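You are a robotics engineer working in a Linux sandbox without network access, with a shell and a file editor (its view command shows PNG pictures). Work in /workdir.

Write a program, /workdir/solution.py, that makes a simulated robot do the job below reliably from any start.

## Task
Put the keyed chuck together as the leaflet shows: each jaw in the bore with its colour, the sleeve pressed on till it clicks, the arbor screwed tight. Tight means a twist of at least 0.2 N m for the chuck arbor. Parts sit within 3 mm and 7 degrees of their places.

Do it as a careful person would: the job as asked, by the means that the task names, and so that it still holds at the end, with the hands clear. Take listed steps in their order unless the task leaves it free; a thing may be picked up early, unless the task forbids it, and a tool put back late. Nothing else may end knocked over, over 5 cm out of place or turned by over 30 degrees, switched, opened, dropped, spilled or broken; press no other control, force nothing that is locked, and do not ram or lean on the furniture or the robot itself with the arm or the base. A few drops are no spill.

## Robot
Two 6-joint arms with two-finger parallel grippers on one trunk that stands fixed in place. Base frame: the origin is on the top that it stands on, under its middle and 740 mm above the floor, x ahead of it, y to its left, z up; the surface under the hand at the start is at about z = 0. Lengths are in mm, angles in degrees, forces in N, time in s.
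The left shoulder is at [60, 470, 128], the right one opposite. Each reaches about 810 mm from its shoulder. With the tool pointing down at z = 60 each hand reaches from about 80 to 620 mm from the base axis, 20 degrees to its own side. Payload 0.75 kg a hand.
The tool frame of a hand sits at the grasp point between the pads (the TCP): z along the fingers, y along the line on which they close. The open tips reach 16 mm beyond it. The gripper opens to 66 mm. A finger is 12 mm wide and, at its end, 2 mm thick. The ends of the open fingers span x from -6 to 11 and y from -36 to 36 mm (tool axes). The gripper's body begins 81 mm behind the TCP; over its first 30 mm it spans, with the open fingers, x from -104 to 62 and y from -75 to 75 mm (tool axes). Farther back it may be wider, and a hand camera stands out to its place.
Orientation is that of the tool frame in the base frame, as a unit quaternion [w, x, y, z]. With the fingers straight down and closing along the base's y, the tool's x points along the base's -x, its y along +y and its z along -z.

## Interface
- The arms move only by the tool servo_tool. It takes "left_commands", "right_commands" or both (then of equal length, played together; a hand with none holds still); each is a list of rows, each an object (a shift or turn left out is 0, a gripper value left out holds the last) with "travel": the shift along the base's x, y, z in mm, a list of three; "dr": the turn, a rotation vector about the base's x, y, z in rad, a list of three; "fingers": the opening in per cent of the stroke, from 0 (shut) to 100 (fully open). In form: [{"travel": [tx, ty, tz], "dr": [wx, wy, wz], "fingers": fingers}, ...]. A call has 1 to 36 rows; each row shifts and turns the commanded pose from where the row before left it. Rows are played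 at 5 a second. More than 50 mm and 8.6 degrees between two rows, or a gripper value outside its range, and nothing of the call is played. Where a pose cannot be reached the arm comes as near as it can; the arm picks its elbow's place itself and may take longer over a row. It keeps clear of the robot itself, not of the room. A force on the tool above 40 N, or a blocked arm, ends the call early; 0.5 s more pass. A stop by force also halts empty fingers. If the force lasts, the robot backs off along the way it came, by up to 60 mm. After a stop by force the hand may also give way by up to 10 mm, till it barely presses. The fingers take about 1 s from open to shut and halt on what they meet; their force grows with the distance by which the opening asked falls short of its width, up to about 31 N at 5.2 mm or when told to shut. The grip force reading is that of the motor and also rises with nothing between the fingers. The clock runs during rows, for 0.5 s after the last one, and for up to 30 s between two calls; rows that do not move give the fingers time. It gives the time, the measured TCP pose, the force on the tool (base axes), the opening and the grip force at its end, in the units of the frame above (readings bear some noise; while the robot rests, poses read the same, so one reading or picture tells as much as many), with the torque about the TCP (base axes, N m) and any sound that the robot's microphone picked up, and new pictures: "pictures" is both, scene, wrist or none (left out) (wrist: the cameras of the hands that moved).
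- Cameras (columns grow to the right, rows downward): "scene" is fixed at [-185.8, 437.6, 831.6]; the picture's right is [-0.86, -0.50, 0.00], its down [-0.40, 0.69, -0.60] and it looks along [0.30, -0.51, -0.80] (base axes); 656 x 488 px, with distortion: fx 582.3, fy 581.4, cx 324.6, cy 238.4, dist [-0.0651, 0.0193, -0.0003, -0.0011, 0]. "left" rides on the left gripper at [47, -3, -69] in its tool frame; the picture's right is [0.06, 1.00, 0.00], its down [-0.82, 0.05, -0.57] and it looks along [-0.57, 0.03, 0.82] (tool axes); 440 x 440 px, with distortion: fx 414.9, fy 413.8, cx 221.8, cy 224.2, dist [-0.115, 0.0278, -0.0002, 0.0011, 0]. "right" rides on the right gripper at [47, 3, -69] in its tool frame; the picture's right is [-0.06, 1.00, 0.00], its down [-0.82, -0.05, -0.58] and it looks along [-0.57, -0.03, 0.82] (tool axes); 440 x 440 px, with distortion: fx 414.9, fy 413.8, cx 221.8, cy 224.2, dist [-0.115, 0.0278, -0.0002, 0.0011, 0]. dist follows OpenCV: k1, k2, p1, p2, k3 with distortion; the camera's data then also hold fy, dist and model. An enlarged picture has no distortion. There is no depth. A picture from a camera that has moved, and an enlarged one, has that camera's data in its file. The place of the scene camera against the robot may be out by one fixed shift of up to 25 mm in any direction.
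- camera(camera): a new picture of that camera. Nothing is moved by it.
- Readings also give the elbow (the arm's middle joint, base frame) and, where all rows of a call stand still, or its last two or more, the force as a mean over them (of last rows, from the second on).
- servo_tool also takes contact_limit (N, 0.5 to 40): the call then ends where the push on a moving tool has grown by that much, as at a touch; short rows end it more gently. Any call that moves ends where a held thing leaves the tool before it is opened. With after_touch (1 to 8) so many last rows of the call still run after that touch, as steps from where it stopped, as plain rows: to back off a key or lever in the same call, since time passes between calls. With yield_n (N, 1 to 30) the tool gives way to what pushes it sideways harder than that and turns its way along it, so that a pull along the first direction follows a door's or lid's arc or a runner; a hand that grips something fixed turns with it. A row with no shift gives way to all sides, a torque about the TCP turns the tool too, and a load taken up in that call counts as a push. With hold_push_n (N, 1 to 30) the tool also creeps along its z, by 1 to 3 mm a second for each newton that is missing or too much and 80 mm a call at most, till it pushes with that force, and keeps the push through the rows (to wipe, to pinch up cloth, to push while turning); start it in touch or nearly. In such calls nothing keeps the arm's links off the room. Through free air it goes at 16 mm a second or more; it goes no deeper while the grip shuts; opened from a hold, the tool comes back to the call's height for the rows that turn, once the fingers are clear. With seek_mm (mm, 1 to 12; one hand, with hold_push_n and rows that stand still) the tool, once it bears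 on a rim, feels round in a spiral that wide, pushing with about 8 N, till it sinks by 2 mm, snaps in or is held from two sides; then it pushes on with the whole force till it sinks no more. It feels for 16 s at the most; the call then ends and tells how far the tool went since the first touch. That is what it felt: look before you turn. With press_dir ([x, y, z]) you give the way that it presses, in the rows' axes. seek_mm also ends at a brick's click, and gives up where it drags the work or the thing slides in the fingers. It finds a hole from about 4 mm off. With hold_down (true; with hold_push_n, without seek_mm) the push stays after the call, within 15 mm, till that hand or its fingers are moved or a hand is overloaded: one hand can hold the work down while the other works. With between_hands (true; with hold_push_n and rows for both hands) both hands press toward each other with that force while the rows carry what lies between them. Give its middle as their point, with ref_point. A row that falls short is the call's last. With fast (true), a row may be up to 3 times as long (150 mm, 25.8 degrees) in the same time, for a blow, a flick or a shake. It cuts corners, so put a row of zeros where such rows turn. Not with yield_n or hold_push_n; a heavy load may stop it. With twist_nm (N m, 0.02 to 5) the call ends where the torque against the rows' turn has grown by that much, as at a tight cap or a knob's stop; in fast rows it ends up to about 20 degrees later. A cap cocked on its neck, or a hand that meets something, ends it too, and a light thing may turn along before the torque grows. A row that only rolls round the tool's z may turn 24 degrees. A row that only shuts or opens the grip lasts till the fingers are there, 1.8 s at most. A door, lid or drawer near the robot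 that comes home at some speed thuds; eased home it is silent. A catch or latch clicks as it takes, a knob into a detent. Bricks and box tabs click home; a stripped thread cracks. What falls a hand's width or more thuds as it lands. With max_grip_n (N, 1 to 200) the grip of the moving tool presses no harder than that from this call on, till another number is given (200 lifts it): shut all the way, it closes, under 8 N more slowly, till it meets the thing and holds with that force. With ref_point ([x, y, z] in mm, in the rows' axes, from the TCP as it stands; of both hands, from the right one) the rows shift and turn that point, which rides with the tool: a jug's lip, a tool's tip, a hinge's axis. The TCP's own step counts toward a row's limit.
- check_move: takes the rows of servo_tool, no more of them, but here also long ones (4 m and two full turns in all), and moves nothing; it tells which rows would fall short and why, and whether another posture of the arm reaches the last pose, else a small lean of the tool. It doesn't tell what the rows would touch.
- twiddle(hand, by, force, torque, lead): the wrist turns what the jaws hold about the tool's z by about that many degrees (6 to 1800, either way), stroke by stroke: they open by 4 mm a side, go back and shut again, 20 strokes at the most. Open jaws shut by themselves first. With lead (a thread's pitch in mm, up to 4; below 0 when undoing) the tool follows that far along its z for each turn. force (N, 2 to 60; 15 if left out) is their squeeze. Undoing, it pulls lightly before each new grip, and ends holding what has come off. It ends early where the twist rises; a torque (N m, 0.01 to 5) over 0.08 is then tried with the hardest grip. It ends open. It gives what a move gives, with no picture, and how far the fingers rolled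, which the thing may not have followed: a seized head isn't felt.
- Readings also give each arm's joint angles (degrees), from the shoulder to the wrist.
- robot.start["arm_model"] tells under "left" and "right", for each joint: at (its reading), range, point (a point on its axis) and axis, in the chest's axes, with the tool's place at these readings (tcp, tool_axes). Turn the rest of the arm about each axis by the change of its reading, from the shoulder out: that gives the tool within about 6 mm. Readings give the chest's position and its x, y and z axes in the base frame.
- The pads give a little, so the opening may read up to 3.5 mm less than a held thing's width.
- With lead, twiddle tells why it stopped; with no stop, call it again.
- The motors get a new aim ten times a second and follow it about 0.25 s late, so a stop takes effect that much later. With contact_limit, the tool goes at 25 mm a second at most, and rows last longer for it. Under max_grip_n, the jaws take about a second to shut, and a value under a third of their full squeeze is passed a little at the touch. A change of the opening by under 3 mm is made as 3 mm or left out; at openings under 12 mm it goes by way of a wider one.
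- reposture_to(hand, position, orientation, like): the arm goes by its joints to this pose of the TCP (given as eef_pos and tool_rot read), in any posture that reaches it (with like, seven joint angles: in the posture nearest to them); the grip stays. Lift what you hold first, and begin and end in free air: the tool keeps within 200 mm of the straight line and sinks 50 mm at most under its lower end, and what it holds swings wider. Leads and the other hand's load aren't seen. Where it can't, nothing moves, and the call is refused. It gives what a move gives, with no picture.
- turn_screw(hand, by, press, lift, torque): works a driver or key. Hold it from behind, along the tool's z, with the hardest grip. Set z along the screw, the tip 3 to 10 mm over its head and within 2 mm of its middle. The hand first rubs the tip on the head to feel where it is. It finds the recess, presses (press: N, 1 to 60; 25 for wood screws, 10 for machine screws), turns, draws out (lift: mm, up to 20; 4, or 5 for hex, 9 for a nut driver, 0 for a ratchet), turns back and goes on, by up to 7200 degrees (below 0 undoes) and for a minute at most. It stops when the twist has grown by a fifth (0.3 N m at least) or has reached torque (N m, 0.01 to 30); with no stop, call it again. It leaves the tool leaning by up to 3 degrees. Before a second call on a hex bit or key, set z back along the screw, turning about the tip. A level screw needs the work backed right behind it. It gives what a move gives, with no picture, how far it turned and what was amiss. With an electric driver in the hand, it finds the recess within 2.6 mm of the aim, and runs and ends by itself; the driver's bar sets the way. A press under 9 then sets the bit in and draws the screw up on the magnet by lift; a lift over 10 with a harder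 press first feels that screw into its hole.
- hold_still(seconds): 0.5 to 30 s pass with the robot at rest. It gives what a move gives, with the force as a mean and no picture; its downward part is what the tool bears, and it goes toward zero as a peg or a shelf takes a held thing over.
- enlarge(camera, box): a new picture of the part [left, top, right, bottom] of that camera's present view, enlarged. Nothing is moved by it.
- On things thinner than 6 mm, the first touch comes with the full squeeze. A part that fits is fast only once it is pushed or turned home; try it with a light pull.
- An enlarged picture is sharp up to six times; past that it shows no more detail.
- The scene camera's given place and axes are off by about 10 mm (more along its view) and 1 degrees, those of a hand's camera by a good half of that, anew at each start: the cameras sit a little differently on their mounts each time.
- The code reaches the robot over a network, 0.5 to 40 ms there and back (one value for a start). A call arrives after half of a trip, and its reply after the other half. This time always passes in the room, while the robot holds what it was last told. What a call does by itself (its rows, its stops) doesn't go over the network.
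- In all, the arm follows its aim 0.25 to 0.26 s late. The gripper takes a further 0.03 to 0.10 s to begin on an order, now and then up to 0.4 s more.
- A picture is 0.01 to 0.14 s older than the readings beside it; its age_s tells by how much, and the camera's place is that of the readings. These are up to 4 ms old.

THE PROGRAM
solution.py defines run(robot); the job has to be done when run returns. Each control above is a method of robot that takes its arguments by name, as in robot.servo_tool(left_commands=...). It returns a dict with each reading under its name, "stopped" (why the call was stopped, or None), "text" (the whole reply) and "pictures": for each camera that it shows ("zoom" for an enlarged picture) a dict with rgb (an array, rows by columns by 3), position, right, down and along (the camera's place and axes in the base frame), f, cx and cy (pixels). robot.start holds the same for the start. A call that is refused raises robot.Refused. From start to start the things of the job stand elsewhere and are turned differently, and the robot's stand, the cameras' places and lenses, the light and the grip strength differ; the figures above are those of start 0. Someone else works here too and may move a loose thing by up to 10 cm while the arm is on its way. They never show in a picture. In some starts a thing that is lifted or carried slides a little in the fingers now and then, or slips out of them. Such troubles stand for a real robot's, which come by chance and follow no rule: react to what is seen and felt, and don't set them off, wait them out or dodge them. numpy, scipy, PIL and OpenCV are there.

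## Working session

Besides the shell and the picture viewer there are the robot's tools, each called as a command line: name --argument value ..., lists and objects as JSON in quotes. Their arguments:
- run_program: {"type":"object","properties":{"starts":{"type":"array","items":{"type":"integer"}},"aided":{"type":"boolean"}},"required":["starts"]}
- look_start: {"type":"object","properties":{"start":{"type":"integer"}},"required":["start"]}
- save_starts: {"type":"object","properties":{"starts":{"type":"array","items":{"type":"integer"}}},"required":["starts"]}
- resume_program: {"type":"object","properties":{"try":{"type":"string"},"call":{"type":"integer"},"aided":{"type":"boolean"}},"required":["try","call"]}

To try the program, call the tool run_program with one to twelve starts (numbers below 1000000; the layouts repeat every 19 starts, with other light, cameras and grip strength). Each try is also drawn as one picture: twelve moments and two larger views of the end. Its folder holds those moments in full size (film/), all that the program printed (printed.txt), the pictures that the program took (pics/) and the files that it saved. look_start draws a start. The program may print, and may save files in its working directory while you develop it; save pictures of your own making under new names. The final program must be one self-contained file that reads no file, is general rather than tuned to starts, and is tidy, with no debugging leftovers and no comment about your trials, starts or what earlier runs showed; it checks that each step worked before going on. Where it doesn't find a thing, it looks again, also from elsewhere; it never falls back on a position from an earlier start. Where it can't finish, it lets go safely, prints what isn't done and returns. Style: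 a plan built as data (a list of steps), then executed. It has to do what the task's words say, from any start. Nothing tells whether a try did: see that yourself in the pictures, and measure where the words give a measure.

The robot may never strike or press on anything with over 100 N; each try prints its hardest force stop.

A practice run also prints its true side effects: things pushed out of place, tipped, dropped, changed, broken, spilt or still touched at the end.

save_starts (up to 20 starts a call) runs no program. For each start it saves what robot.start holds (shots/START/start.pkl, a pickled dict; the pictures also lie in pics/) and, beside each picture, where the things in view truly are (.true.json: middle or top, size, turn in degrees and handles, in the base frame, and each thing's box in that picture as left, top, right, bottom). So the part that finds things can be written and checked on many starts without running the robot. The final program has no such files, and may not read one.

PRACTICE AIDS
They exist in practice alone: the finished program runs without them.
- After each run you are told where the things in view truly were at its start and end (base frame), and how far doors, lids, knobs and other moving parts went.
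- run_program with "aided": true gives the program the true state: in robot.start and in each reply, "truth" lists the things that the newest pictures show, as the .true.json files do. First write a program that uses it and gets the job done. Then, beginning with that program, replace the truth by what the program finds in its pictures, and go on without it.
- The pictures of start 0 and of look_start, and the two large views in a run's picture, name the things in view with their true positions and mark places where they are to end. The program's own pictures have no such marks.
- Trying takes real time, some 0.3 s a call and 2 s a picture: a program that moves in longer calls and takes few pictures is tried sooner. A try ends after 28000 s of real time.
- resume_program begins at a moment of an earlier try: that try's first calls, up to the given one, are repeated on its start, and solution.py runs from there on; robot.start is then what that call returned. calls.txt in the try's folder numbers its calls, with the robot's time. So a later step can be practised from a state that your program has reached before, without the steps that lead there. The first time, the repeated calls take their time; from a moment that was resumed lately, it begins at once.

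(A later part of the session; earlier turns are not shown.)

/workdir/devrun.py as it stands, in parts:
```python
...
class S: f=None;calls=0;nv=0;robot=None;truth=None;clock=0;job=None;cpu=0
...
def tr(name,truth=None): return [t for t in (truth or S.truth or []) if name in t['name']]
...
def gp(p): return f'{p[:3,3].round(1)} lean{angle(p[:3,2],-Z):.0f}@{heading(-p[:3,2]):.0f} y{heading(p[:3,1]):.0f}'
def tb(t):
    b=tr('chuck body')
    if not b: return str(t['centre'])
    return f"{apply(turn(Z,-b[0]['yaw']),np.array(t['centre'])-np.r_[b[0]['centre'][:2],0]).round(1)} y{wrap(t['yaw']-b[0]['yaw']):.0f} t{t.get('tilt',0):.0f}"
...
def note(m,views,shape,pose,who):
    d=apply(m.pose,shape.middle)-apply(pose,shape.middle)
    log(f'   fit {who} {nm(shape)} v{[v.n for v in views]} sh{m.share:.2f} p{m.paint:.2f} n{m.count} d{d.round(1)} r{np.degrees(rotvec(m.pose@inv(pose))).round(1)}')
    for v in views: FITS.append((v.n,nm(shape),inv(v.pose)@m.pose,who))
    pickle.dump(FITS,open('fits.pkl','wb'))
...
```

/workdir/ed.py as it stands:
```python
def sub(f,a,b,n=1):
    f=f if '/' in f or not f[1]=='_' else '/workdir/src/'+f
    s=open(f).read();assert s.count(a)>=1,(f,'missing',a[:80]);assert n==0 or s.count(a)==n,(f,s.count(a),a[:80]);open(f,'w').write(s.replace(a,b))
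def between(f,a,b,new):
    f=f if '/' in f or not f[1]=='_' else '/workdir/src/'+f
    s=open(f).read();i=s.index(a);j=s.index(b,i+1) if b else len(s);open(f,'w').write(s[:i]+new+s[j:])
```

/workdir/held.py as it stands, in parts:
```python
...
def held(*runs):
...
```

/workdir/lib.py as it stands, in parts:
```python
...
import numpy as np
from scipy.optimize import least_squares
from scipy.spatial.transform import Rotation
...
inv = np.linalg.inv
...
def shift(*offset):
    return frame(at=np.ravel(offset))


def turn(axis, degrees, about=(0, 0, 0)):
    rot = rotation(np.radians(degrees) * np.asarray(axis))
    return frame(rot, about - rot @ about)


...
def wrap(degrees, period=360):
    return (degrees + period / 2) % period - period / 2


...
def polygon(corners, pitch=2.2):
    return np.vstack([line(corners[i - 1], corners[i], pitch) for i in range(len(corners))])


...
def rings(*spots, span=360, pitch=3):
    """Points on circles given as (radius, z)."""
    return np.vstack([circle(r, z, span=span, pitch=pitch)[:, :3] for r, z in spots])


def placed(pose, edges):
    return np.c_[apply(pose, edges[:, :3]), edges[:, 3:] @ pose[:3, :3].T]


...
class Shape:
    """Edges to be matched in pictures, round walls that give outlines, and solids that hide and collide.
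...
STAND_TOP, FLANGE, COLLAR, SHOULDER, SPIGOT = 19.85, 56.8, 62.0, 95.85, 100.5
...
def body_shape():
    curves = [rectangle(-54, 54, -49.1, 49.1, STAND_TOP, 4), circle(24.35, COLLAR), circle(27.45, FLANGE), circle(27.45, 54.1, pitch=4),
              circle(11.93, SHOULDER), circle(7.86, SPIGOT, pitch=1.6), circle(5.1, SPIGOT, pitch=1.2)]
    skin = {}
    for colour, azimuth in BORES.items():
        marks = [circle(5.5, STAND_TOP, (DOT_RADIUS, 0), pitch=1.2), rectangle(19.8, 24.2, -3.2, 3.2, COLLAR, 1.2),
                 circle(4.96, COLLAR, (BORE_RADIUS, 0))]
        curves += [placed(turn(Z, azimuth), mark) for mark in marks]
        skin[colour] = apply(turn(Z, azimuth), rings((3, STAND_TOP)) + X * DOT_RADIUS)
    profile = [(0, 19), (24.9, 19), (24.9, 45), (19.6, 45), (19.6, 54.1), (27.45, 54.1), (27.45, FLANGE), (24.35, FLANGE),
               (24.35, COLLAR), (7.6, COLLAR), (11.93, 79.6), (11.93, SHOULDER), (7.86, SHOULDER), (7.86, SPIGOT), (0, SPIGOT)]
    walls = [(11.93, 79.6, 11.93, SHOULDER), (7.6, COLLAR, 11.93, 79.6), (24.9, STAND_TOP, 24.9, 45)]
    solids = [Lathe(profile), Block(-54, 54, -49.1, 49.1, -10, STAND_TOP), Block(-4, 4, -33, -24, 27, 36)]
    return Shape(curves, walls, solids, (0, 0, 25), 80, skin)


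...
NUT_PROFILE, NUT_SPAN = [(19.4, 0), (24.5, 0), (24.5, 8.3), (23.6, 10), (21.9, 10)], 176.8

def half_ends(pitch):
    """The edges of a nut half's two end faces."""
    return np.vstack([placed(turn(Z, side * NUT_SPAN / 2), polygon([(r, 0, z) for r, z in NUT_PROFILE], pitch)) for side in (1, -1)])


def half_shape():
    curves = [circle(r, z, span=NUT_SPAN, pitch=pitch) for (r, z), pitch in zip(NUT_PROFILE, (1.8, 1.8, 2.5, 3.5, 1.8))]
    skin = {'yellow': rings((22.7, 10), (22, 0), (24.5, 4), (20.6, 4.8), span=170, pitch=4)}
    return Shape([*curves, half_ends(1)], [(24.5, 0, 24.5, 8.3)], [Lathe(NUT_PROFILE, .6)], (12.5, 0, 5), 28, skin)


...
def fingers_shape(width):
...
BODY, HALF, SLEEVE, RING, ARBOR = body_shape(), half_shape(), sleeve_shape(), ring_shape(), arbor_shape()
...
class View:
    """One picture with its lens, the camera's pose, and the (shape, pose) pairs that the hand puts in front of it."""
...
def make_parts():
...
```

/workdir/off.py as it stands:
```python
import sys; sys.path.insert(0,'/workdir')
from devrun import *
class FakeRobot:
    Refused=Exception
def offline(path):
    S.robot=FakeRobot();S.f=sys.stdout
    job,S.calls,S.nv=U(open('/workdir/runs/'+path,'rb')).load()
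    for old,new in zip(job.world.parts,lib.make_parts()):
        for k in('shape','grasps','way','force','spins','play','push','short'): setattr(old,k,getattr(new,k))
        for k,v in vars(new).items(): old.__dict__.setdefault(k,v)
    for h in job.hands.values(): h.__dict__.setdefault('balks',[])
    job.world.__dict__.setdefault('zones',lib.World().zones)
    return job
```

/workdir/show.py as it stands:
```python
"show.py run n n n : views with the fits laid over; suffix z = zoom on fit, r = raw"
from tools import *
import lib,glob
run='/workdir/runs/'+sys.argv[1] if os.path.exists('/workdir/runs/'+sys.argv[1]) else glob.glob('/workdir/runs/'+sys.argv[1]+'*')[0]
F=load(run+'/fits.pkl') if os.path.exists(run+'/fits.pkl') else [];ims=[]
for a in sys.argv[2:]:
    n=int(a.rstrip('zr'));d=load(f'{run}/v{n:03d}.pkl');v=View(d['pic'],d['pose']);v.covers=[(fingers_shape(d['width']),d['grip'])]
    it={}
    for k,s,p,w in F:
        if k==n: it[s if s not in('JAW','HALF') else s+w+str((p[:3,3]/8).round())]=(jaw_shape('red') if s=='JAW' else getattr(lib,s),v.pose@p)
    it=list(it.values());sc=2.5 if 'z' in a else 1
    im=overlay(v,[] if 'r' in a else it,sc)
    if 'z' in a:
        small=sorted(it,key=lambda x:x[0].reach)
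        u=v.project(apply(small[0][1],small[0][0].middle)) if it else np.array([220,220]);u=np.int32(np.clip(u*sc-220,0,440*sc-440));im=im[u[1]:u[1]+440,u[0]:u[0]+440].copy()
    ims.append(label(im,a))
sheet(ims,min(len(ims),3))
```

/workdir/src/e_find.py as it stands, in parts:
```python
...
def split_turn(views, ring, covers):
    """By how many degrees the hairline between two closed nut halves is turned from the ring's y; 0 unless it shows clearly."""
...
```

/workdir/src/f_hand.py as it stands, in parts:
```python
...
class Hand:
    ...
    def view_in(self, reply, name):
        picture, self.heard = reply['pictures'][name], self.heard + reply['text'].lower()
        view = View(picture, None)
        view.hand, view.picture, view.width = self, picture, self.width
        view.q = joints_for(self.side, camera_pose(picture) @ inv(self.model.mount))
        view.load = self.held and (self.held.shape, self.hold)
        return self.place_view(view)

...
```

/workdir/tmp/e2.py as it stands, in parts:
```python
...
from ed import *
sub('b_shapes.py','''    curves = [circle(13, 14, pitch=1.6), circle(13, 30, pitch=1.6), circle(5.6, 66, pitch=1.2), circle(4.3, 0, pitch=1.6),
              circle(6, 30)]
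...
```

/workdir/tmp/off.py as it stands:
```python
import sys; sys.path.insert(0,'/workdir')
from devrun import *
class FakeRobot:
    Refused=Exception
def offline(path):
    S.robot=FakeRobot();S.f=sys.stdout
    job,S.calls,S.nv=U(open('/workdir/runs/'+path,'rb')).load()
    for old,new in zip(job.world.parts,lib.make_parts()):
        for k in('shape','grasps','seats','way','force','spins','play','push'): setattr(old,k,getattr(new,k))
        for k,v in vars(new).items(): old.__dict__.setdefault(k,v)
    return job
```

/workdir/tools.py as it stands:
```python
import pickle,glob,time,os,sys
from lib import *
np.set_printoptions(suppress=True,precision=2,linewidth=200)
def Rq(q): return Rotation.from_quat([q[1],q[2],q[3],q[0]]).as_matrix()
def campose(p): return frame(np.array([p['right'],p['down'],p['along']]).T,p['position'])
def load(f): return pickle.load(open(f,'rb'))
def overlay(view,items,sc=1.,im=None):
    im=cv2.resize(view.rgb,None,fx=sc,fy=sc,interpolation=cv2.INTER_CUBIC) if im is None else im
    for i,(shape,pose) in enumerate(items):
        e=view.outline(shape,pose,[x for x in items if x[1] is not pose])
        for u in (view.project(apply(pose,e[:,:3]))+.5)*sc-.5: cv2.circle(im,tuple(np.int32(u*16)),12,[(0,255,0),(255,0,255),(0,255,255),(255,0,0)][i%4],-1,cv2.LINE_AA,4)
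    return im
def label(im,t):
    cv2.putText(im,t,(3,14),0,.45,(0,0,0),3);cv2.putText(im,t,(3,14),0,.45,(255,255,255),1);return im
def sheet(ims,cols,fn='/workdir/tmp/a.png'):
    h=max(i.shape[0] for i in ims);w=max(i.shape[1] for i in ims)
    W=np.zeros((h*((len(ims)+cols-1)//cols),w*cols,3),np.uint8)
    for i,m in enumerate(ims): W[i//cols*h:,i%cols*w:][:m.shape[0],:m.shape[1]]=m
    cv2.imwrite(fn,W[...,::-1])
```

```bash
cd /workdir; python - <<'E'
from ed import *
sub('a_base.py','from scipy.optimize','from scipy import ndimage\nfrom scipy.optimize')
sub('f_hand.py',"        view.load = self.held and (self.held.shape, self.hold)\n","")
between('b_shapes.py','def half_ends','def half_shape','')
sub('b_shapes.py',"    skin = {'yellow': rings((22.7, 10)","    curves += [placed(turn(Z, side * NUT_SPAN / 2), polygon([(r, 0, z) for r, z in NUT_PROFILE], 1)) for side in (1, -1)]\n    skin = {'yellow': rings((22.7, 10)")
sub('b_shapes.py',"Shape([*curves, half_ends(1)],","Shape(curves,")
E
python build.py; grep -n "class Shape" -A10 src/b_shapes.py; sed -i "s/v.n for v in views/getattr(v,'n',0) for v in views/" devrun.py
cat > an64.py <<'E'
from off import *
from lib import *
data=pickle.load(open('tmp/nutdata.pkl','rb'))
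jaws=[(p.shape,p.seats[0]) for p in make_parts()[:3]]
out=[]
for d in data:
    ty=wrap(np.mean([wrap(y-d['nut'][0],180) for p,y in d['tru']])+d['nut'][0],180)
    if d['nut'][1]>.5: continue
    y0=round(d['nut'][0]/15)*15
    c=shift(*np.mean([e[:2,3] for e in d['est']],0),COLLAR)@turn(Z,y0);vs=[]
    for v,b in zip(d['vs'],d['bodies']):
        view=View(v['pic'],inv(b));view.covers=[(fingers_shape(v['width']),inv(b)@inv(v['pose'])@v['grip'])];vs.append(view)
    out.append((round(ty-y0,1),float(split_turn(vs,c,[(BODY,np.eye(4)),*jaws]))))
print([(float(a),b) for a,b in out])
E
python an64.py; cp full.py solution.py
```

```text
88:class Shape:
89-    """Edges to be matched in pictures, round walls that give outlines, and solids that hide and collide.
90-
91-    `skin` lists points by their paint; `grain` holds edges that are there in kind but not in a known place.
92-    """
93-
94-    def __init__(self, curves, walls, solids, middle, reach, skin=None, grain=()):
95-        self.curves, self.grain = np.vstack([np.zeros((0, 6)), *curves]), np.vstack([np.zeros((0, 6)), *grain])
96-        self.walls, self.solids, self.skin = walls, solids, skin or {}
97-        self.middle, self.reach = np.array(middle, float), reach
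98-        self.round = isinstance(solids[0], Lathe) and solids[0].cut is None and len(solids) == 1
[(0.5, 0.5), (1.0, -0.5), (0.0, 0.0), (-0.5, 0.75), (0.0, -0.25), (5.0, 0.0), (-2.5, 0.0), (-1.0, 0.0), (2.5, 0.0), (-2.5, 0.5), (-1.5, -0.5), (0.0, 0.25), (-3.0, 0.0), (-2.0, -2.25), (0.5, 0.25), (0.0, -0.75), (0.0, -0.5), (0.0, -13.5), (1.0, 0.0), (0.0, -0.5), (-3.0, -3.0), (-6.5, -10.25), (2.0, 0.0), (2.0, 1.25), (0.0, 0.5), (-1.0, -1.25), (0.0, 0.0), (-3.5, -2.75)]
```

run_program --starts '[77,78,79,80,85,86,90,93]' --aided true

```text
start 77: the program ran to its end; ended at 1354 s after 588 calls; force stops 0; side effects: none; picture: runs/063_start77/film.png
truly, at the start (base frame, mm): chuck body on its stand middle [128.0, 9.0, 50.0], turned 64.0 degrees; red chuck jaw middle [205.0, 335.0, 36.0], turned -81.0 degrees; yellow chuck jaw middle [214.0, 281.0, 36.0], turned -81.0 degrees; blue chuck jaw middle [222.0, 227.0, 36.0], turned -81.0 degrees; split nut half middle [80.0, 243.0, 12.0], turned -108.0 degrees; split nut half middle [172.0, 225.0, 14.0], turned -96.0 degrees; back ring middle [89.0, -253.0, 20.0], turned -78.0 degrees; knurled sleeve middle [158.0, -118.0, 28.0], turned -142.0 degrees; chuck arbor middle [126.0, -314.0, 13.0], turned -12.0 degrees; chuck leaflet middle [412.0, 16.0, 133.0], turned -88.0 degrees; jaw board middle [169.0, 274.0, 16.0], turned -81.0 degrees; sleeve board middle [119.0, -198.0, 13.0], turned -78.0 degrees
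truly, at the end (base frame, mm): chuck body on its stand middle [128.0, 9.0, 50.0], turned 64.0 degrees; yellow chuck jaw middle [129.0, -3.0, 56.0], turned -120.0 degrees; blue chuck jaw middle [138.0, 16.0, 56.0], turned -120.0 degrees; split nut half middle [123.0, -2.0, 67.0], turned -117.0 degrees; split nut half middle [134.0, 20.0, 67.0], turned 62.0 degrees; back ring middle [128.0, 10.0, 99.0], turned -106.0 degrees; knurled sleeve middle [128.0, 9.0, 76.0], turned -140.0 degrees; chuck arbor middle [128.0, 9.0, 120.0], turned -33.0 degrees; jaw board middle [169.0, 274.0, 16.0], turned -81.0 degrees; sleeve board middle [119.0, -198.0, 13.0], turned -78.0 degrees
the chuck is assembled

start 78: the program ran to its end; ended at 1373 s after 593 calls; force stops 0; side effects: none; picture: runs/063_start78/film.png
truly, at the start (base frame, mm): chuck body on its stand middle [194.0, 22.0, 50.0], turned 153.0 degrees; red chuck jaw middle [186.0, 313.0, 36.0], turned -74.0 degrees; yellow chuck jaw middle [202.0, 260.0, 36.0], turned -74.0 degrees; blue chuck jaw middle [217.0, 207.0, 36.0], turned -74.0 degrees; split nut half middle [60.0, 306.0, 14.0], turned 83.0 degrees; split nut half middle [138.0, 164.0, 14.0], turned 107.0 degrees; back ring middle [137.0, -263.0, 20.0], turned -81.0 degrees; knurled sleeve middle [179.0, -155.0, 28.0], turned 9.0 degrees; chuck arbor middle [2.0, -210.0, 13.0], turned 121.0 degrees; chuck leaflet middle [406.0, -44.0, 133.0], turned -86.0 degrees; jaw board middle [158.0, 248.0, 16.0], turned -74.0 degrees; sleeve board middle [170.0, -209.0, 13.0], turned -81.0 degrees
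truly, at the end (base frame, mm): chuck body on its stand middle [194.0, 22.0, 50.0], turned 153.0 degrees; red chuck jaw middle [188.0, 11.0, 56.0], turned 79.0 degrees; yellow chuck jaw middle [206.0, 23.0, 56.0], turned -120.0 degrees; blue chuck jaw middle [187.0, 33.0, 56.0], turned 109.0 degrees; split nut half middle [183.0, 28.0, 67.0], turned 155.0 degrees; split nut half middle [205.0, 17.0, 67.0], turned -27.0 degrees; back ring middle [193.0, 22.0, 99.0], turned -66.0 degrees; knurled sleeve middle [194.0, 22.0, 76.0], turned 109.0 degrees; chuck arbor middle [194.0, 22.0, 120.0], turned -146.0 degrees; jaw board middle [158.0, 248.0, 16.0], turned -74.0 degrees; sleeve board middle [170.0, -209.0, 13.0], turned -81.0 degrees
the chuck is assembled

start 79: the program ran to its end; ended at 1370 s after 581 calls; force stops 0; side effects: none; picture: runs/063_start79/film.png
truly, at the start (base frame, mm): chuck body on its stand middle [129.0, 21.0, 50.0], turned 116.0 degrees; red chuck jaw middle [169.0, 286.0, 36.0], turned -106.0 degrees; yellow chuck jaw middle [154.0, 233.0, 36.0], turned -106.0 degrees; blue chuck jaw middle [139.0, 180.0, 36.0], turned -106.0 degrees; split nut half middle [38.0, 264.0, 14.0], turned -25.0 degrees; split nut half middle [99.0, 194.0, 14.0], turned -30.0 degrees; back ring middle [77.0, -243.0, 20.0], turned -102.0 degrees; knurled sleeve middle [69.0, -167.0, 28.0], turned 163.0 degrees; chuck arbor middle [74.0, -325.0, 12.0], turned -131.0 degrees; chuck leaflet middle [367.0, 51.0, 133.0], turned -95.0 degrees; jaw board middle [111.0, 246.0, 16.0], turned -106.0 degrees; sleeve board middle [126.0, -204.0, 13.0], turned -102.0 degrees
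truly, at the end (base frame, mm): chuck body on its stand middle [129.0, 21.0, 50.0], turned 116.0 degrees; red chuck jaw middle [117.0, 16.0, 56.0], turned -42.0 degrees; yellow chuck jaw middle [139.0, 14.0, 56.0], turned -69.0 degrees; blue chuck jaw middle [130.0, 34.0, 56.0], turned 3.0 degrees; split nut half middle [123.0, 33.0, 67.0], turned 116.0 degrees; split nut half middle [134.0, 11.0, 67.0], turned -64.0 degrees; back ring middle [128.0, 22.0, 99.0], turned -105.0 degrees; knurled sleeve middle [129.0, 21.0, 76.0], turned 139.0 degrees; chuck arbor middle [129.0, 21.0, 120.0], turned 109.0 degrees; jaw board middle [111.0, 246.0, 16.0], turned -106.0 degrees; sleeve board middle [126.0, -204.0, 13.0], turned -102.0 degrees; chuck leaflet middle [367.0, 51.0, 133.0], turned -95.0 degrees
the chuck is assembled

start 80: the program ran to its end; ended at 1198 s after 514 calls; force stops 0; side effects: none; picture: runs/063_start80/film.png
truly, at the start (base frame, mm): chuck body on its stand middle [160.0, 9.0, 50.0], turned 68.0 degrees; red chuck jaw middle [212.0, 291.0, 36.0], turned -85.0 degrees; yellow chuck jaw middle [217.0, 236.0, 36.0], turned -85.0 degrees; blue chuck jaw middle [222.0, 182.0, 36.0], turned -85.0 degrees; split nut half middle [164.0, 212.0, 14.0], turned -177.0 degrees; split nut half middle [106.0, 147.0, 14.0], turned -112.0 degrees; back ring middle [37.0, -238.0, 20.0], turned -97.0 degrees; knurled sleeve middle [133.0, -141.0, 28.0], turned -87.0 degrees; chuck arbor middle [55.0, -311.0, 14.0], turned -103.0 degrees; chuck leaflet middle [415.0, 40.0, 133.0], turned -94.0 degrees; jaw board middle [172.0, 232.0, 16.0], turned -85.0 degrees; sleeve board middle [83.0, -195.0, 13.0], turned -97.0 degrees
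truly, at the end (base frame, mm): chuck body on its stand middle [160.0, 9.0, 50.0], turned 68.0 degrees; yellow chuck jaw middle [162.0, -3.0, 56.0], turned 8.0 degrees; blue chuck jaw middle [170.0, 17.0, 56.0], turned 63.0 degrees; split nut half middle [156.0, -2.0, 67.0], turned -112.0 degrees; split nut half middle [165.0, 21.0, 67.0], turned 69.0 degrees; back ring middle [160.0, 9.0, 99.0], turned -61.0 degrees; knurled sleeve middle [160.0, 9.0, 76.0], turned -57.0 degrees; chuck arbor middle [160.0, 9.0, 120.0], turned -100.0 degrees; jaw board middle [172.0, 233.0, 16.0], turned -85.0 degrees; sleeve board middle [83.0, -195.0, 13.0], turned -97.0 degrees
the chuck is assembled

start 85: the program ran to its end; ended at 1329 s after 568 calls; force stops 0; side effects: none; picture: runs/063_start85/film.png
truly, at the start (base frame, mm): chuck body on its stand middle [172.0, 23.0, 50.0], turned -62.0 degrees; red chuck jaw middle [185.0, 296.0, 36.0], turned -95.0 degrees; yellow chuck jaw middle [180.0, 241.0, 36.0], turned -95.0 degrees; blue chuck jaw middle [176.0, 186.0, 36.0], turned -95.0 degrees; split nut half middle [35.0, 244.0, 12.0], turned 160.0 degrees; split nut half middle [132.0, 204.0, 14.0], turned -1.0 degrees; back ring middle [123.0, -229.0, 20.0], turned -100.0 degrees; knurled sleeve middle [175.0, -110.0, 28.0], turned 84.0 degrees; chuck arbor middle [6.0, -202.0, 13.0], turned 50.0 degrees; chuck leaflet middle [404.0, 91.0, 133.0], turned -93.0 degrees; sleeve board middle [171.0, -189.0, 13.0], turned -100.0 degrees; jaw board middle [135.0, 245.0, 16.0], turned -95.0 degrees
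truly, at the end (base frame, mm): chuck body on its stand middle [172.0, 23.0, 50.0], turned -62.0 degrees; red chuck jaw middle [183.0, 29.0, 56.0], turned 122.0 degrees; blue chuck jaw middle [171.0, 10.0, 56.0], turned 26.0 degrees; split nut half middle [165.0, 34.0, 67.0], turned 119.0 degrees; split nut half middle [177.0, 12.0, 67.0], turned -63.0 degrees; back ring middle [172.0, 23.0, 99.0], turned -75.0 degrees; knurled sleeve middle [172.0, 23.0, 76.0], turned -162.0 degrees; chuck arbor middle [172.0, 23.0, 120.0], turned -112.0 degrees; jaw board middle [135.0, 245.0, 16.0], turned -95.0 degrees; sleeve board middle [171.0, -189.0, 13.0], turned -100.0 degrees; chuck leaflet middle [404.0, 91.0, 133.0], turned -93.0 degrees
the chuck is assembled

start 86: the program ran to its end; ended at 913 s after 379 calls; force stops 0; side effects: none; picture: runs/063_start86/film.png
truly, at the start (base frame, mm): chuck body on its stand middle [188.0, -25.0, 50.0], turned 165.0 degrees; red chuck jaw middle [202.0, 210.0, 36.0], turned -99.0 degrees; yellow chuck jaw middle [194.0, 155.0, 36.0], turned -99.0 degrees; blue chuck jaw middle [186.0, 101.0, 36.0], turned -99.0 degrees; split nut half middle [139.0, 288.0, 5.0], turned -106.0 degrees; split nut half middle [29.0, 113.0, 12.0], turned -130.0 degrees; back ring middle [82.0, -294.0, 20.0], turned -87.0 degrees; knurled sleeve middle [163.0, -152.0, 28.0], turned 57.0 degrees; chuck arbor middle [147.0, -334.0, 22.0], turned -72.0 degrees; chuck leaflet middle [411.0, 50.0, 133.0], turned -84.0 degrees; jaw board middle [149.0, 162.0, 16.0], turned -99.0 degrees; sleeve board middle [120.0, -244.0, 13.0], turned -87.0 degrees
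truly, at the end (base frame, mm): chuck body on its stand middle [188.0, -25.0, 50.0], turned 165.0 degrees; red chuck jaw middle [184.0, -37.0, 56.0], turned -122.0 degrees; blue chuck jaw middle [179.0, -16.0, 56.0], turned -163.0 degrees; split nut half middle [204.0, -26.0, 67.0], turned -12.0 degrees; split nut half middle [59.0, 11.0, 5.0], turned 19.0 degrees; back ring middle [82.0, -294.0, 20.0], turned -87.0 degrees; knurled sleeve middle [163.0, -152.0, 28.0], turned 57.0 degrees; chuck arbor middle [147.0, -334.0, 22.0], turned -72.0 degrees; sleeve board middle [120.0, -244.0, 13.0], turned -87.0 degrees; jaw board middle [148.0, 164.0, 16.0], turned -98.0 degrees; chuck leaflet middle [411.0, 50.0, 133.0], turned -84.0 degrees
second nut half: the second nut half is not on the chuck
second nut half: no hand can take the second nut half
second nut half: no hand can take the second nut half
second nut half: no hand can take the second nut half
second nut half: no hand can take the second nut half
second nut half: no hand can take the second nut half
second nut half: no hand can take the second nut half
not done: second nut half, closing of the nut, sleeve, click of the sleeve, back ring, arbor, tightening of the arbor

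start 90: the program ran to its end; ended at 1498 s after 645 calls; force stops 0; side effects: none; picture: runs/063_start90/film.png
truly, at the start (base frame, mm): chuck body on its stand middle [186.0, 7.0, 50.0], turned 79.0 degrees; red chuck jaw middle [211.0, 252.0, 36.0], turned -110.0 degrees; yellow chuck jaw middle [192.0, 200.0, 36.0], turned -110.0 degrees; blue chuck jaw middle [173.0, 149.0, 36.0], turned -110.0 degrees; split nut half middle [217.0, 297.0, 12.0], turned 83.0 degrees; split nut half middle [80.0, 296.0, 13.0], turned -109.0 degrees; back ring middle [119.0, -232.0, 20.0], turned -93.0 degrees; knurled sleeve middle [68.0, -165.0, 28.0], turned 10.0 degrees; chuck arbor middle [171.0, -270.0, 22.0], turned 105.0 degrees; chuck leaflet middle [398.0, 72.0, 133.0], turned -93.0 degrees; sleeve board middle [161.0, -186.0, 13.0], turned -93.0 degrees; jaw board middle [150.0, 216.0, 16.0], turned -110.0 degrees
truly, at the end (base frame, mm): chuck body on its stand middle [185.0, 7.0, 50.0], turned 79.0 degrees; red chuck jaw middle [173.0, 9.0, 56.0], turned 131.0 degrees; blue chuck jaw middle [194.0, 16.0, 56.0], turned 18.0 degrees; split nut half middle [182.0, -5.0, 67.0], turned -104.0 degrees; split nut half middle [188.0, 19.0, 67.0], turned 77.0 degrees; back ring middle [185.0, 7.0, 99.0], turned -86.0 degrees; knurled sleeve middle [185.0, 7.0, 76.0], turned 61.0 degrees; chuck arbor middle [185.0, 7.0, 120.0], turned 154.0 degrees; jaw board middle [150.0, 216.0, 16.0], turned -110.0 degrees; sleeve board middle [161.0, -186.0, 13.0], turned -93.0 degrees; chuck leaflet middle [398.0, 72.0, 133.0], turned -93.0 degrees
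arbor: the right arm was stopped: stopped in row 8 (right hand): the held thing left the tool; the commanded pose is now the measured one
arbor: the right arm was stopped: stopped in row 14 (right hand): the held thing left the tool; the commanded pose is now the measured one
the chuck is assembled

start 93: the program ran to its end; ended at 1388 s after 577 calls; force stops 0; side effects: none; picture: runs/063_start93/film.png
truly, at the start (base frame, mm): chuck body on its stand middle [139.0, -25.0, 50.0], turned -43.0 degrees; red chuck jaw middle [129.0, 236.0, 36.0], turned -96.0 degrees; yellow chuck jaw middle [123.0, 181.0, 36.0], turned -96.0 degrees; blue chuck jaw middle [117.0, 127.0, 36.0], turned -96.0 degrees; split nut half middle [-4.0, 255.0, 14.0], turned -151.0 degrees; split nut half middle [173.0, 292.0, 5.0], turned -102.0 degrees; back ring middle [75.0, -302.0, 20.0], turned -76.0 degrees; knurled sleeve middle [106.0, -207.0, 28.0], turned 134.0 degrees; chuck arbor middle [151.0, -358.0, 13.0], turned -14.0 degrees; chuck leaflet middle [356.0, -94.0, 133.0], turned -95.0 degrees; sleeve board middle [102.0, -246.0, 13.0], turned -76.0 degrees
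truly, at the end (base frame, mm): chuck body on its stand middle [139.0, -25.0, 50.0], turned -43.0 degrees; red chuck jaw middle [147.0, -15.0, 56.0], turned 25.0 degrees; yellow chuck jaw middle [126.0, -22.0, 56.0], turned -81.0 degrees; split nut half middle [129.0, -17.0, 67.0], turned 139.0 degrees; split nut half middle [147.0, -33.0, 67.0], turned -42.0 degrees; back ring middle [138.0, -25.0, 99.0], turned -75.0 degrees; knurled sleeve middle [139.0, -25.0, 76.0], turned 143.0 degrees; chuck arbor middle [139.0, -25.0, 120.0], turned -67.0 degrees; sleeve board middle [102.0, -245.0, 13.0], turned -76.0 degrees; jaw board middle [78.0, 186.0, 16.0], turned -96.0 degrees; chuck leaflet middle [356.0, -94.0, 133.0], turned -95.0 degrees
arbor: no hand can take the arbor
arbor: no hand can take the arbor
the chuck is assembled
```

```bash
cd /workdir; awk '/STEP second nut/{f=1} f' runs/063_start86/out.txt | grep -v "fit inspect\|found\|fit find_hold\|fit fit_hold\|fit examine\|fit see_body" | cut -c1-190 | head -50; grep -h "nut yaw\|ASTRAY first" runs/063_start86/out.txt
```

```text
[212 464s] STEP second nut half real694
[212 464s] CHECKPOINT 212
[212 464s] install  cpu162
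[212 464s] fetch second nut half cpu162
[212 464s] locate second nut half cpu162
[216 476s]    fit check_board JAW_BOARD v[74, 75] sh0.91 p0.50 n65 d[-0.7  2.3 -0.8] r[-0.  -0.   0.3]
[216 476s]    MOVE 35.7 left [ 47.5 133.8  25.9] lean48@49 y-41 w 10 rest [204.3 297.5  24.5] t90@150 x150 from [ 32.2 108.4  24.4] t90@139 x-132
[216 476s] pick left second nut half   cpu183
[219 504s]    fit pick HALF v[76] sh0.73 p0.41 n145 d[ 0.2 -0.6 -0.5] r[ 0.3 -0.5  0.3]
[220 506s]    settle [ 1.1 -0.2 -0.9] -> [ 1.1 -0.2 -0.9] 0.3deg in 0
[222 509s]    settle [ 0.9 -1.6  1.1] -> [ 0.2  0.5 -0.4] 0.3deg in 1
[223 511s]    squeezed 9.30 9.10 [ 47.5 131.8  26.7] lean48@50 y-40 q [  72.    6.  144.   82.   40. -139.]
[225 513s] set_down left  cpu185
[228 522s]    settle [ 0.3 -0.5  1.4] -> [ 0.8  0.6 -0.8] 1.5deg in 1
[232 529s]    slide_in True [ 1.2 -0.3 -0.9] 0.3deg
[232 529s] let_go left cpu187
[234 532s] locate second nut half cpu187
[239 541s]    fit check_board JAW_BOARD v[79, 80] sh0.72 p0.50 n155 d[ 0.2  1.2 -0.4] r[ 0.  -0.   0.4]
[239 541s]    MOVE 21.2 left [190.2 286.   34.9] lean12@59 y-31 w 10 rest [197.5 295.7  24.5] t90@60 x60 from [204.8 300.9  24.3] t90@149 x-121
[239 541s] pick left second nut half   cpu208
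[242 566s]    fit pick HALF v[81] sh0.85 p0.54 n85 d[ 0.4  0.2 -0.5] r[ 0.1 -0.2  0.2]
[243 568s]    settle [0.4 0.4 0.3] -> [0.4 0.4 0.3] 0.4deg in 0
[245 571s]    settle [-0.9  1.8 -1.7] -> [ 0.8 -0.2 -0.4] 0.5deg in 1
[246 573s]    squeezed 9.40 20.10 [189.9 286.5  34.5] lean12@57 y-30 q [ 47. -12. 145.  11.  46. -89.]
[248 575s] set_down left  cpu209
[253 590s]    settle [-0.8  1.  -0.3] -> [-0.2  0.4 -0.4] 1.1deg in 1
[256 595s]    slide_in True [ 0.2 -0.1  1.5] 0.1deg
[256 595s] let_go left cpu212
[258 598s] locate second nut half cpu212
[263 606s]    fit check_board JAW_BOARD v[85, 86] sh0.67 p0.50 n73 d[ 0.9  1.8 -0.1] r[0.  0.  0.4]
[263 606s]    MOVE 20.1 left [199.  327.9  35.9] lean4@85 y83 w 3.80 rest [197.5 295.7  24.5] t90@60 x60 from [205.5 304.4  24.3] t90@-180 x92
[264 606s]   !!  every row is in reach
[264 606s] pick left second nut half   cpu232
[267 630s]    fit pick HALF v[87] sh0.77 p0.56 n158 d[-0.1  0.3 -0.6] r[ 0.2 -0.3 -0.2]
[268 632s]    settle [ 0.3 -1.1  1.2] -> [ 0.3 -1.1  1.2] 0.4deg in 0
[269 634s]    settle [0.1 0.4 0.6] -> [0.1 0.4 0.6] 0.2deg in 0
[270 636s]    squeezed 3.80 14.00 [198.8 327.8  35. ] lean4@89 y83 q [ 44. -17. 149.  -1.  46.  30.]
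[272 638s] set_down left  cpu234
[275 648s]    settle [ 1.2 -0.2  1.1] -> [-0.5 -0.1 -1.2] 0.7deg in 1
[279 654s]    slide_in True [-0.3  0.8 -1. ] 0.2deg
[279 654s] let_go left cpu236
[281 657s] locate second nut half cpu236
[286 664s]    fit check_board JAW_BOARD v[90, 91] sh0.68 p0.50 n201 d[-0.2  1.9  0.3] r[-0.  -0.   0.4]
[286 664s]    MOVE 11.9 left [211.2 304.9  30.4] lean55@48 y-29 w 49 rest None from [201.7 292.   24.3] t90@61 x151
[286 664s] pick left second nut half   cpu242
[289 677s]    fit pick HALF v[92] sh0.85 p0.98 n174 d[0.1 0.1 0.2] r[ 0.2 -0.  -0.4]
[291 680s]    settle [ 2.1 -0.5 -0.7] -> [-0.6  0.2  0.3] 0.6deg in 1
[292 682s]    settle [ 0.2 -0.6 -0.9] -> [ 0.2 -0.6 -0.9] 0.4deg in 0
[293 684s]    squeezed 47.40 9.80 [211.9 305.5  31. ] lean54@48 y-30 q [  12.   11.  139.   41.   73. -136.]
[295 686s] lower left second nut half cpu243
[177 398s]    nut yaw 0.00
[212 464s]    ASTRAY first nut half 0.83 1.10 [-0.3  0.5 61.8] t1@95 x179 true [-12.4  -0.2  67. ] y-180 t0 [189.3 -92.1  12. ] y65 t90
```

```bash
cd /workdir; for r in 063_start90 063_start93; do awk '/STEP arbor/{f=1} /STEP tight/{f=0} f' runs/$r/out.txt | grep "STEP\|MOVE\|TROUBLE\|squeezed\|!!" | cut -c1-190 | head -36; echo; done; grep -h " split\| NUT" runs/063*/out.txt | cut -c1-50 | paste - - - - | head -12
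```

```text
[420 919s] STEP arbor real1181
[424 927s]    MOVE 6.3 right [ 179.1 -272.7   32. ] lean22@99 y34 w 26 rest None from [ 191.8 -295.2   21. ] t88@123 x-121
[430 942s]    squeezed 24.80 32.40 [ 178.8 -272.5   32.6] lean23@99 y34 q [ 68.   3. 131. -15.  67. 128.]
[433 950s]   !! stopped in row 8 (right hand): the held thing left the tool; the commanded pose is now the measured one
[433 950s] TROUBLE the right arm was stopped: stopped in row 8 (right hand): the held thing left the tool; the commanded pose is now the measured one
[435 952s] STEP arbor real1220
[464 1000s]    MOVE 14.7 right [ 116.9 -187.7   37.7] lean51@45 y-54 w 16 rest [ 151.4 -303.5   12.8] t90@-30 x150 from [ 117.2 -217.8   27.3] t101@126 x110
[470 1034s]    squeezed 15.10 33.00 [ 116.8 -186.4   38. ] lean51@46 y-53 q [  68.   29.  102.   14.   99. -150.]
[473 1042s]   !! stopped in row 14 (right hand): the held thing left the tool; the commanded pose is now the measured one
[473 1042s] TROUBLE the right arm was stopped: stopped in row 14 (right hand): the held thing left the tool; the commanded pose is now the measured one
[475 1043s] STEP arbor real1342
[504 1094s]    MOVE 7.5 right [ 131.3 -256.6   32. ] lean39@64 y-39 w 26 rest None from [ 115.9 -278.5   21.8] t90@51 x143
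[511 1110s]    squeezed 24.50 33.10 [ 130.5 -256.7   32.2] lean38@64 y-39 q [  70.   14.  121.    0.   84. -161.]

[379 831s] STEP arbor real1091
[383 840s]    MOVE 8.2 right [ 151.6 -356.6   24.4] lean31@2 y-105 w 26 rest None from [ 123.3 -351.4   12.8] t90@-15 x83
[384 840s]   !!  right hand would fall short: row 4 (row 4: the arm would meet the robot's body; short by 29.0 mm and 0.0 degrees; no clear posture reaches the last pose from here)
[384 840s]    MOVE 8.4 right [ 153.  -357.1   23.5] lean38@-2 y-105 w 26 rest None from [ 123.3 -351.4   12.8] t90@-15 x83
[385 840s]   !!  right hand would fall short: row 4 (row 4: the arm would meet the robot's body; short by 23.0 mm and 0.0 degrees; no clear posture reaches the last pose from here; it does w
[385 840s]    MOVE 14.2 right [ 173.5 -362.5   23.3] lean20@14 y-105 w 12 rest [  97.  -300.    21.8] t90@-0 x180 from [ 123.3 -351.4   12.8] t90@-15 x83
[386 840s]   !!  right hand would fall short: row 4 (row 4: the arm would meet the robot's body; short by 21.0 mm and 0.0 degrees; no clear posture reaches the last pose from here; it does w
[386 840s]    MOVE 14.6 right [ 171.8 -360.    23.2] lean21@59 y-105 w 12 rest [  97.  -300.    21.8] t90@-0 x180 from [ 123.3 -351.4   12.8] t90@-15 x83
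[387 840s]   !!  right hand would fall short: row 4 (row 4: the arm would meet the robot's body; short by 20.0 mm and 0.0 degrees; no clear posture reaches the last pose from here; it does w
[387 840s]    MOVE 15.2 right [ 173.9 -360.8   22.8] lean27@32 y-105 w 12 rest [  97.  -300.    21.8] t90@-0 x180 from [ 123.3 -351.4   12.8] t90@-15 x83
[388 840s]   !!  right hand would fall short: row 4 (row 4: the arm would meet the robot's body; short by 5.0 mm and 0.0 degrees; no clear posture reaches the last pose from here; it does wi
[388 840s]    MOVE 6.6 right [ 152.5 -358.9   23.6] lean37@-15 y-105 w 26 rest None from [ 123.3 -351.4   12.8] t90@-15 x83
[389 840s]   !!  right hand would fall short: row 4 (row 4: the arm would meet the robot's body; short by 39.0 mm and 1.0 degrees; no clear posture reaches the last pose from here)
[389 840s]    MOVE 6.5 right [ 152.5 -358.9   23.6] lean37@-15 y-105 w 26 rest None from [ 123.3 -351.4   12.8] t90@-15 x83
[390 840s]   !!  right hand would fall short: row 4 (row 4: the arm would meet the robot's body; short by 39.0 mm and 1.0 degrees; no clear posture reaches the last pose from here)
[390 840s] TROUBLE no hand can take the arbor
[392 878s] STEP arbor real1218
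[396 887s]    MOVE 8.2 right [ 151.8 -356.7   24.3] lean32@2 y-105 w 26 rest None from [ 123.4 -351.4   13. ] t90@-15 x-94
[397 887s]   !!  right hand would fall short: row 4 (row 4: the arm would meet the robot's body; short by 32.0 mm and 0.0 degrees; no clear posture reaches the last pose from here)
[397 887s]    MOVE 8.9 right [ 153.8 -357.5   23.1] lean32@2 y-105 w 26 rest None from [ 123.4 -351.4   13. ] t90@-15 x-94
[398 887s]   !!  right hand would fall short: row 4 (row 4: the arm would meet the robot's body; short by 30.0 mm and 0.0 degrees; no clear posture reaches the last pose from here)
[398 887s]    MOVE 14.2 right [ 173.6 -362.7   22.9] lean21@13 y-105 w 12 rest [  97.  -300.    21.8] t90@-0 x180 from [ 123.4 -351.4   13. ] t90@-15 x-94
[399 887s]   !!  right hand would fall short: row 4 (row 4: the arm would meet the robot's body; short by 24.0 mm and 0.0 degrees; no clear posture reaches the last pose from here; it does w
[399 887s]    MOVE 14.7 right [ 171.9 -360.2   22.9] lean21@57 y-104 w 12 rest [  97.  -300.    21.8] t90@-0 x180 from [ 123.4 -351.4   13. ] t90@-15 x-94
[400 887s]   !!  right hand would fall short: row 4 (row 4: the arm would meet the robot's body; short by 20.0 mm and 0.0 degrees; no clear posture reaches the last pose from here; it does w
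[400 887s]    MOVE 15.4 right [ 175.6 -363.4   22. ] lean32@2 y-105 w 12 rest [  97.  -300.    21.8] t90@-0 x180 from [ 123.4 -351.4   13. ] t90@-15 x-94
[401 887s]   !!  right hand would fall short: row 4 (row 4: the arm would meet the robot's body; short by 5.0 mm and 0.0 degrees; no clear posture reaches the last pose from here; it does wi
[401 887s]    MOVE 6.7 right [ 152.7 -359.1   23.5] lean38@-15 y-105 w 26 rest None from [ 123.4 -351.4   13. ] t90@-15 x-94
[402 887s]   !!  right hand would fall short: row 2, 3, 4 (row 2: the arm would meet the robot's body; short by 4.0 mm and 7.0 degrees; no clear posture reaches the last pose from here)
[402 887s]    MOVE 6.5 right [ 152.7 -359.1   23.5] lean38@-15 y-105 w 26 rest None from [ 123.4 -351.4   13. ] t90@-15 x-94
[403 887s]   !!  right hand would fall short: row 2, 3, 4 (row 2: the arm would meet the robot's body; short by 4.0 mm and 7.0 degrees; no clear posture reaches the last pose from here)
[403 887s] TROUBLE no hand can take the arbor
[405 924s] STEP arbor real1323
[409 932s]    MOVE 8.3 right [ 152.  -356.6   24.3] lean32@2 y-105 w 26 rest None from [ 123.6 -351.2   13. ] t90@-15 x-92
[410 932s]   !!  right hand would fall short: row 4 (row 4: the arm would meet the robot's body; short by 28.0 mm and 0.0 degrees; no clear posture reaches the last pose from here)
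[410 932s]    MOVE 10.4 right [ 153.2 -354.9   23.6] lean30@24 y-105 w 26 rest None from [ 123.6 -351.2   13. ] t90@-15 x-92

[285 651s]    NUT 0.84 4.30 -0.96	[299 681s]    split 0.00	[299 681s]    NUT 0.84 0.00 -0.46	[326 753s]    NUT -0.55 2.14 0.08
[339 781s]    split 0.25	[339 781s]    NUT -0.30 0.00 0.34	[272 636s]    NUT 29.21 2.70 0.20	[290 674s]    split 0.00
[290 674s]    NUT 0.00 0.00 0.04	[266 610s]    NUT -1.27 1.95 1.16	[282 641s]    split 0.00	[282 641s]    NUT -1.27 0.00 -0.46
[293 667s]    NUT 29.71 2.19 0.42	[310 706s]    split -1.50	[310 706s]    NUT -1.50 0.00 0.31	[290 671s]    NUT -0.84 5.33 2.54
[304 698s]    split 5.00	[304 698s]    NUT 4.16 0.11 -0.48	[324 738s]    split -2.75	[324 738s]    NUT -2.75 0.00 -0.28
[280 647s]    NUT 30.66 2.74 -0.30	[295 677s]    split 1.00	[295 677s]    NUT 1.00 0.00 -0.17	
```

```bash
cd /workdir; awk '/lower left second nut/{f=1} f' runs/063_start86/out.txt | grep -v "fit inspect\|found\|fit find_hold\|fit fit_hold\|fit examine" | cut -c1-170 | head -24; python - <<'E'
from off import *
for n in range(92,101):
    v=pickle.load(open(f'runs/063_start86/v{n:03d}.pkl','rb'))
    S.truth=v['truth']
    print(n,v['call'],v['width'],[tb(t) for t in tr('half')],gp(v['grip']))
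E
python show.py 063_start86 93 96 97 98
```

```text
[295 686s] lower left second nut half cpu243
[295 686s] draw_back left cpu243
[298 698s]    fit see_body BODY v[94] sh0.71 p0.97 n341 d[-0.  -0.2  0.3] r[0.  0.3 0.1]
[298 698s]    fit see_body BODY v[94] sh0.70 p0.97 n338 d[ 0.1 -0.1  0.1] r[-0.   0.1 -0. ]
[300 702s]    settle [-3.4  0.1  2. ] -> [ 0.  -1.3 -1.6] 1.0deg in 1
[301 702s]    fit see_body BODY v[95] sh0.64 p0.97 n277 d[ 0.1 -0.1  0.1] r[-0.1  0.1  0. ]
[301 702s]    fit see_body BODY v[95] sh0.63 p0.97 n282 d[ 0.1 -0.1  0.1] r[-0.   0.1  0. ]
[303 708s]    settle [ 0.1 -0.3 -4.1] -> [-0.1  0.4 -2.1] 0.5deg in 1
[304 708s]    fit see_body BODY v[96] sh0.72 p0.94 n234 d[ 0.2  0.4 -0.1] r[ 0.   0.1 -0.1]
[304 708s]    fit see_body BODY v[96] sh0.73 p0.95 n233 d[0.2 0.3 0. ] r[-0.  0. -0.]
[309 716s]    settle [-0.   0.8 -2.2] -> [-0.1  0.1  0.5] 0.9deg in 5
[311 720s]    slide_in True [ 0.2  1.1 -4.7] 0.8deg
[313 722s]    settle [ 0.3  0.9 -4.7] -> [-0.  -0.2  0. ] 0.4deg in 2
[314 722s] let_go left cpu253
[316 728s] seated second nut half cpu253
[316 728s] inspect second nut half cpu253
[316 728s] hand_at_chuck cpu253
[319 732s]    fit see_body BODY v[98] sh0.66 p0.98 n396 d[ 0.3 -0.4  0.1] r[-0.1 -0.2  0.1]
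[319 732s]    fit see_body BODY v[98] sh0.67 p0.98 n372 d[ 0.1 -0.3  0.1] r[-0.  -0.1  0. ]
[321 735s]    fit see_body BODY v[99] sh0.74 p0.98 n411 d[0.3 0.3 0.5] r[-0.1  0.   0.1]
[321 735s]    fit see_body BODY v[99] sh0.74 p0.98 n410 d[0.2 0.1 0.1] r[-0. -0.  0.]
[321 735s] TROUBLE the second nut half is not on the chuck
[321 735s] recover cpu257
[323 740s] STEP second nut half real1076
92 289 61.5 ['[-12.4  -0.2  67. ] y-180 t0', '[  70.1 -319.7   12. ] y-14 t90'] [226.6 323.1  46.2] lean54@48 y-30
93 295 47.4 ['[-12.4  -0.2  67. ] y-180 t0', '[  68.  -319.3   33. ] y-14 t90'] [212.8 304.1  53.1] lean54@48 y-30
94 298 47.2 ['[-12.4  -0.2  67. ] y-180 t0', '[ 34.9   1.1 111. ] y-2 t1'] [172.  -25.4 120.9] lean38@-10 y81
95 301 47.2 ['[-12.4  -0.2  67. ] y-180 t0', '[30.3 -1.2 95. ] y0 t0'] [176.3 -23.4 104.3] lean38@-7 y83
96 304 47.2 ['[-12.4  -0.2  67. ] y-180 t0', '[26.9 -0.  73. ] y0 t1'] [179.2 -25.2  82.4] lean37@-6 y83
97 314 47.2 ['[-15.7  -3.2  67. ] y-177 t0', '[19.9 -0.9 70. ] y0 t1'] [186.6 -26.8  79.4] lean37@-8 y82
98 319 66.0 ['[-15.7  -3.2  67. ] y-177 t0', '[133.9  -1.4   5. ] y-146 t180'] [157.7   7.8 136. ] lean18@7 y55
99 321 66.0 ['[-15.7  -3.2  67. ] y-177 t0', '[133.9  -1.4   5. ] y-146 t180'] [195.7  22.1 136.7] lean49@11 y56
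100 325 66.0 ['[-15.7  -3.2  67. ] y-177 t0', '[133.9  -1.4   5. ] y-146 t180'] [259.5 119.9 167.9] lean16@-1 y90
```

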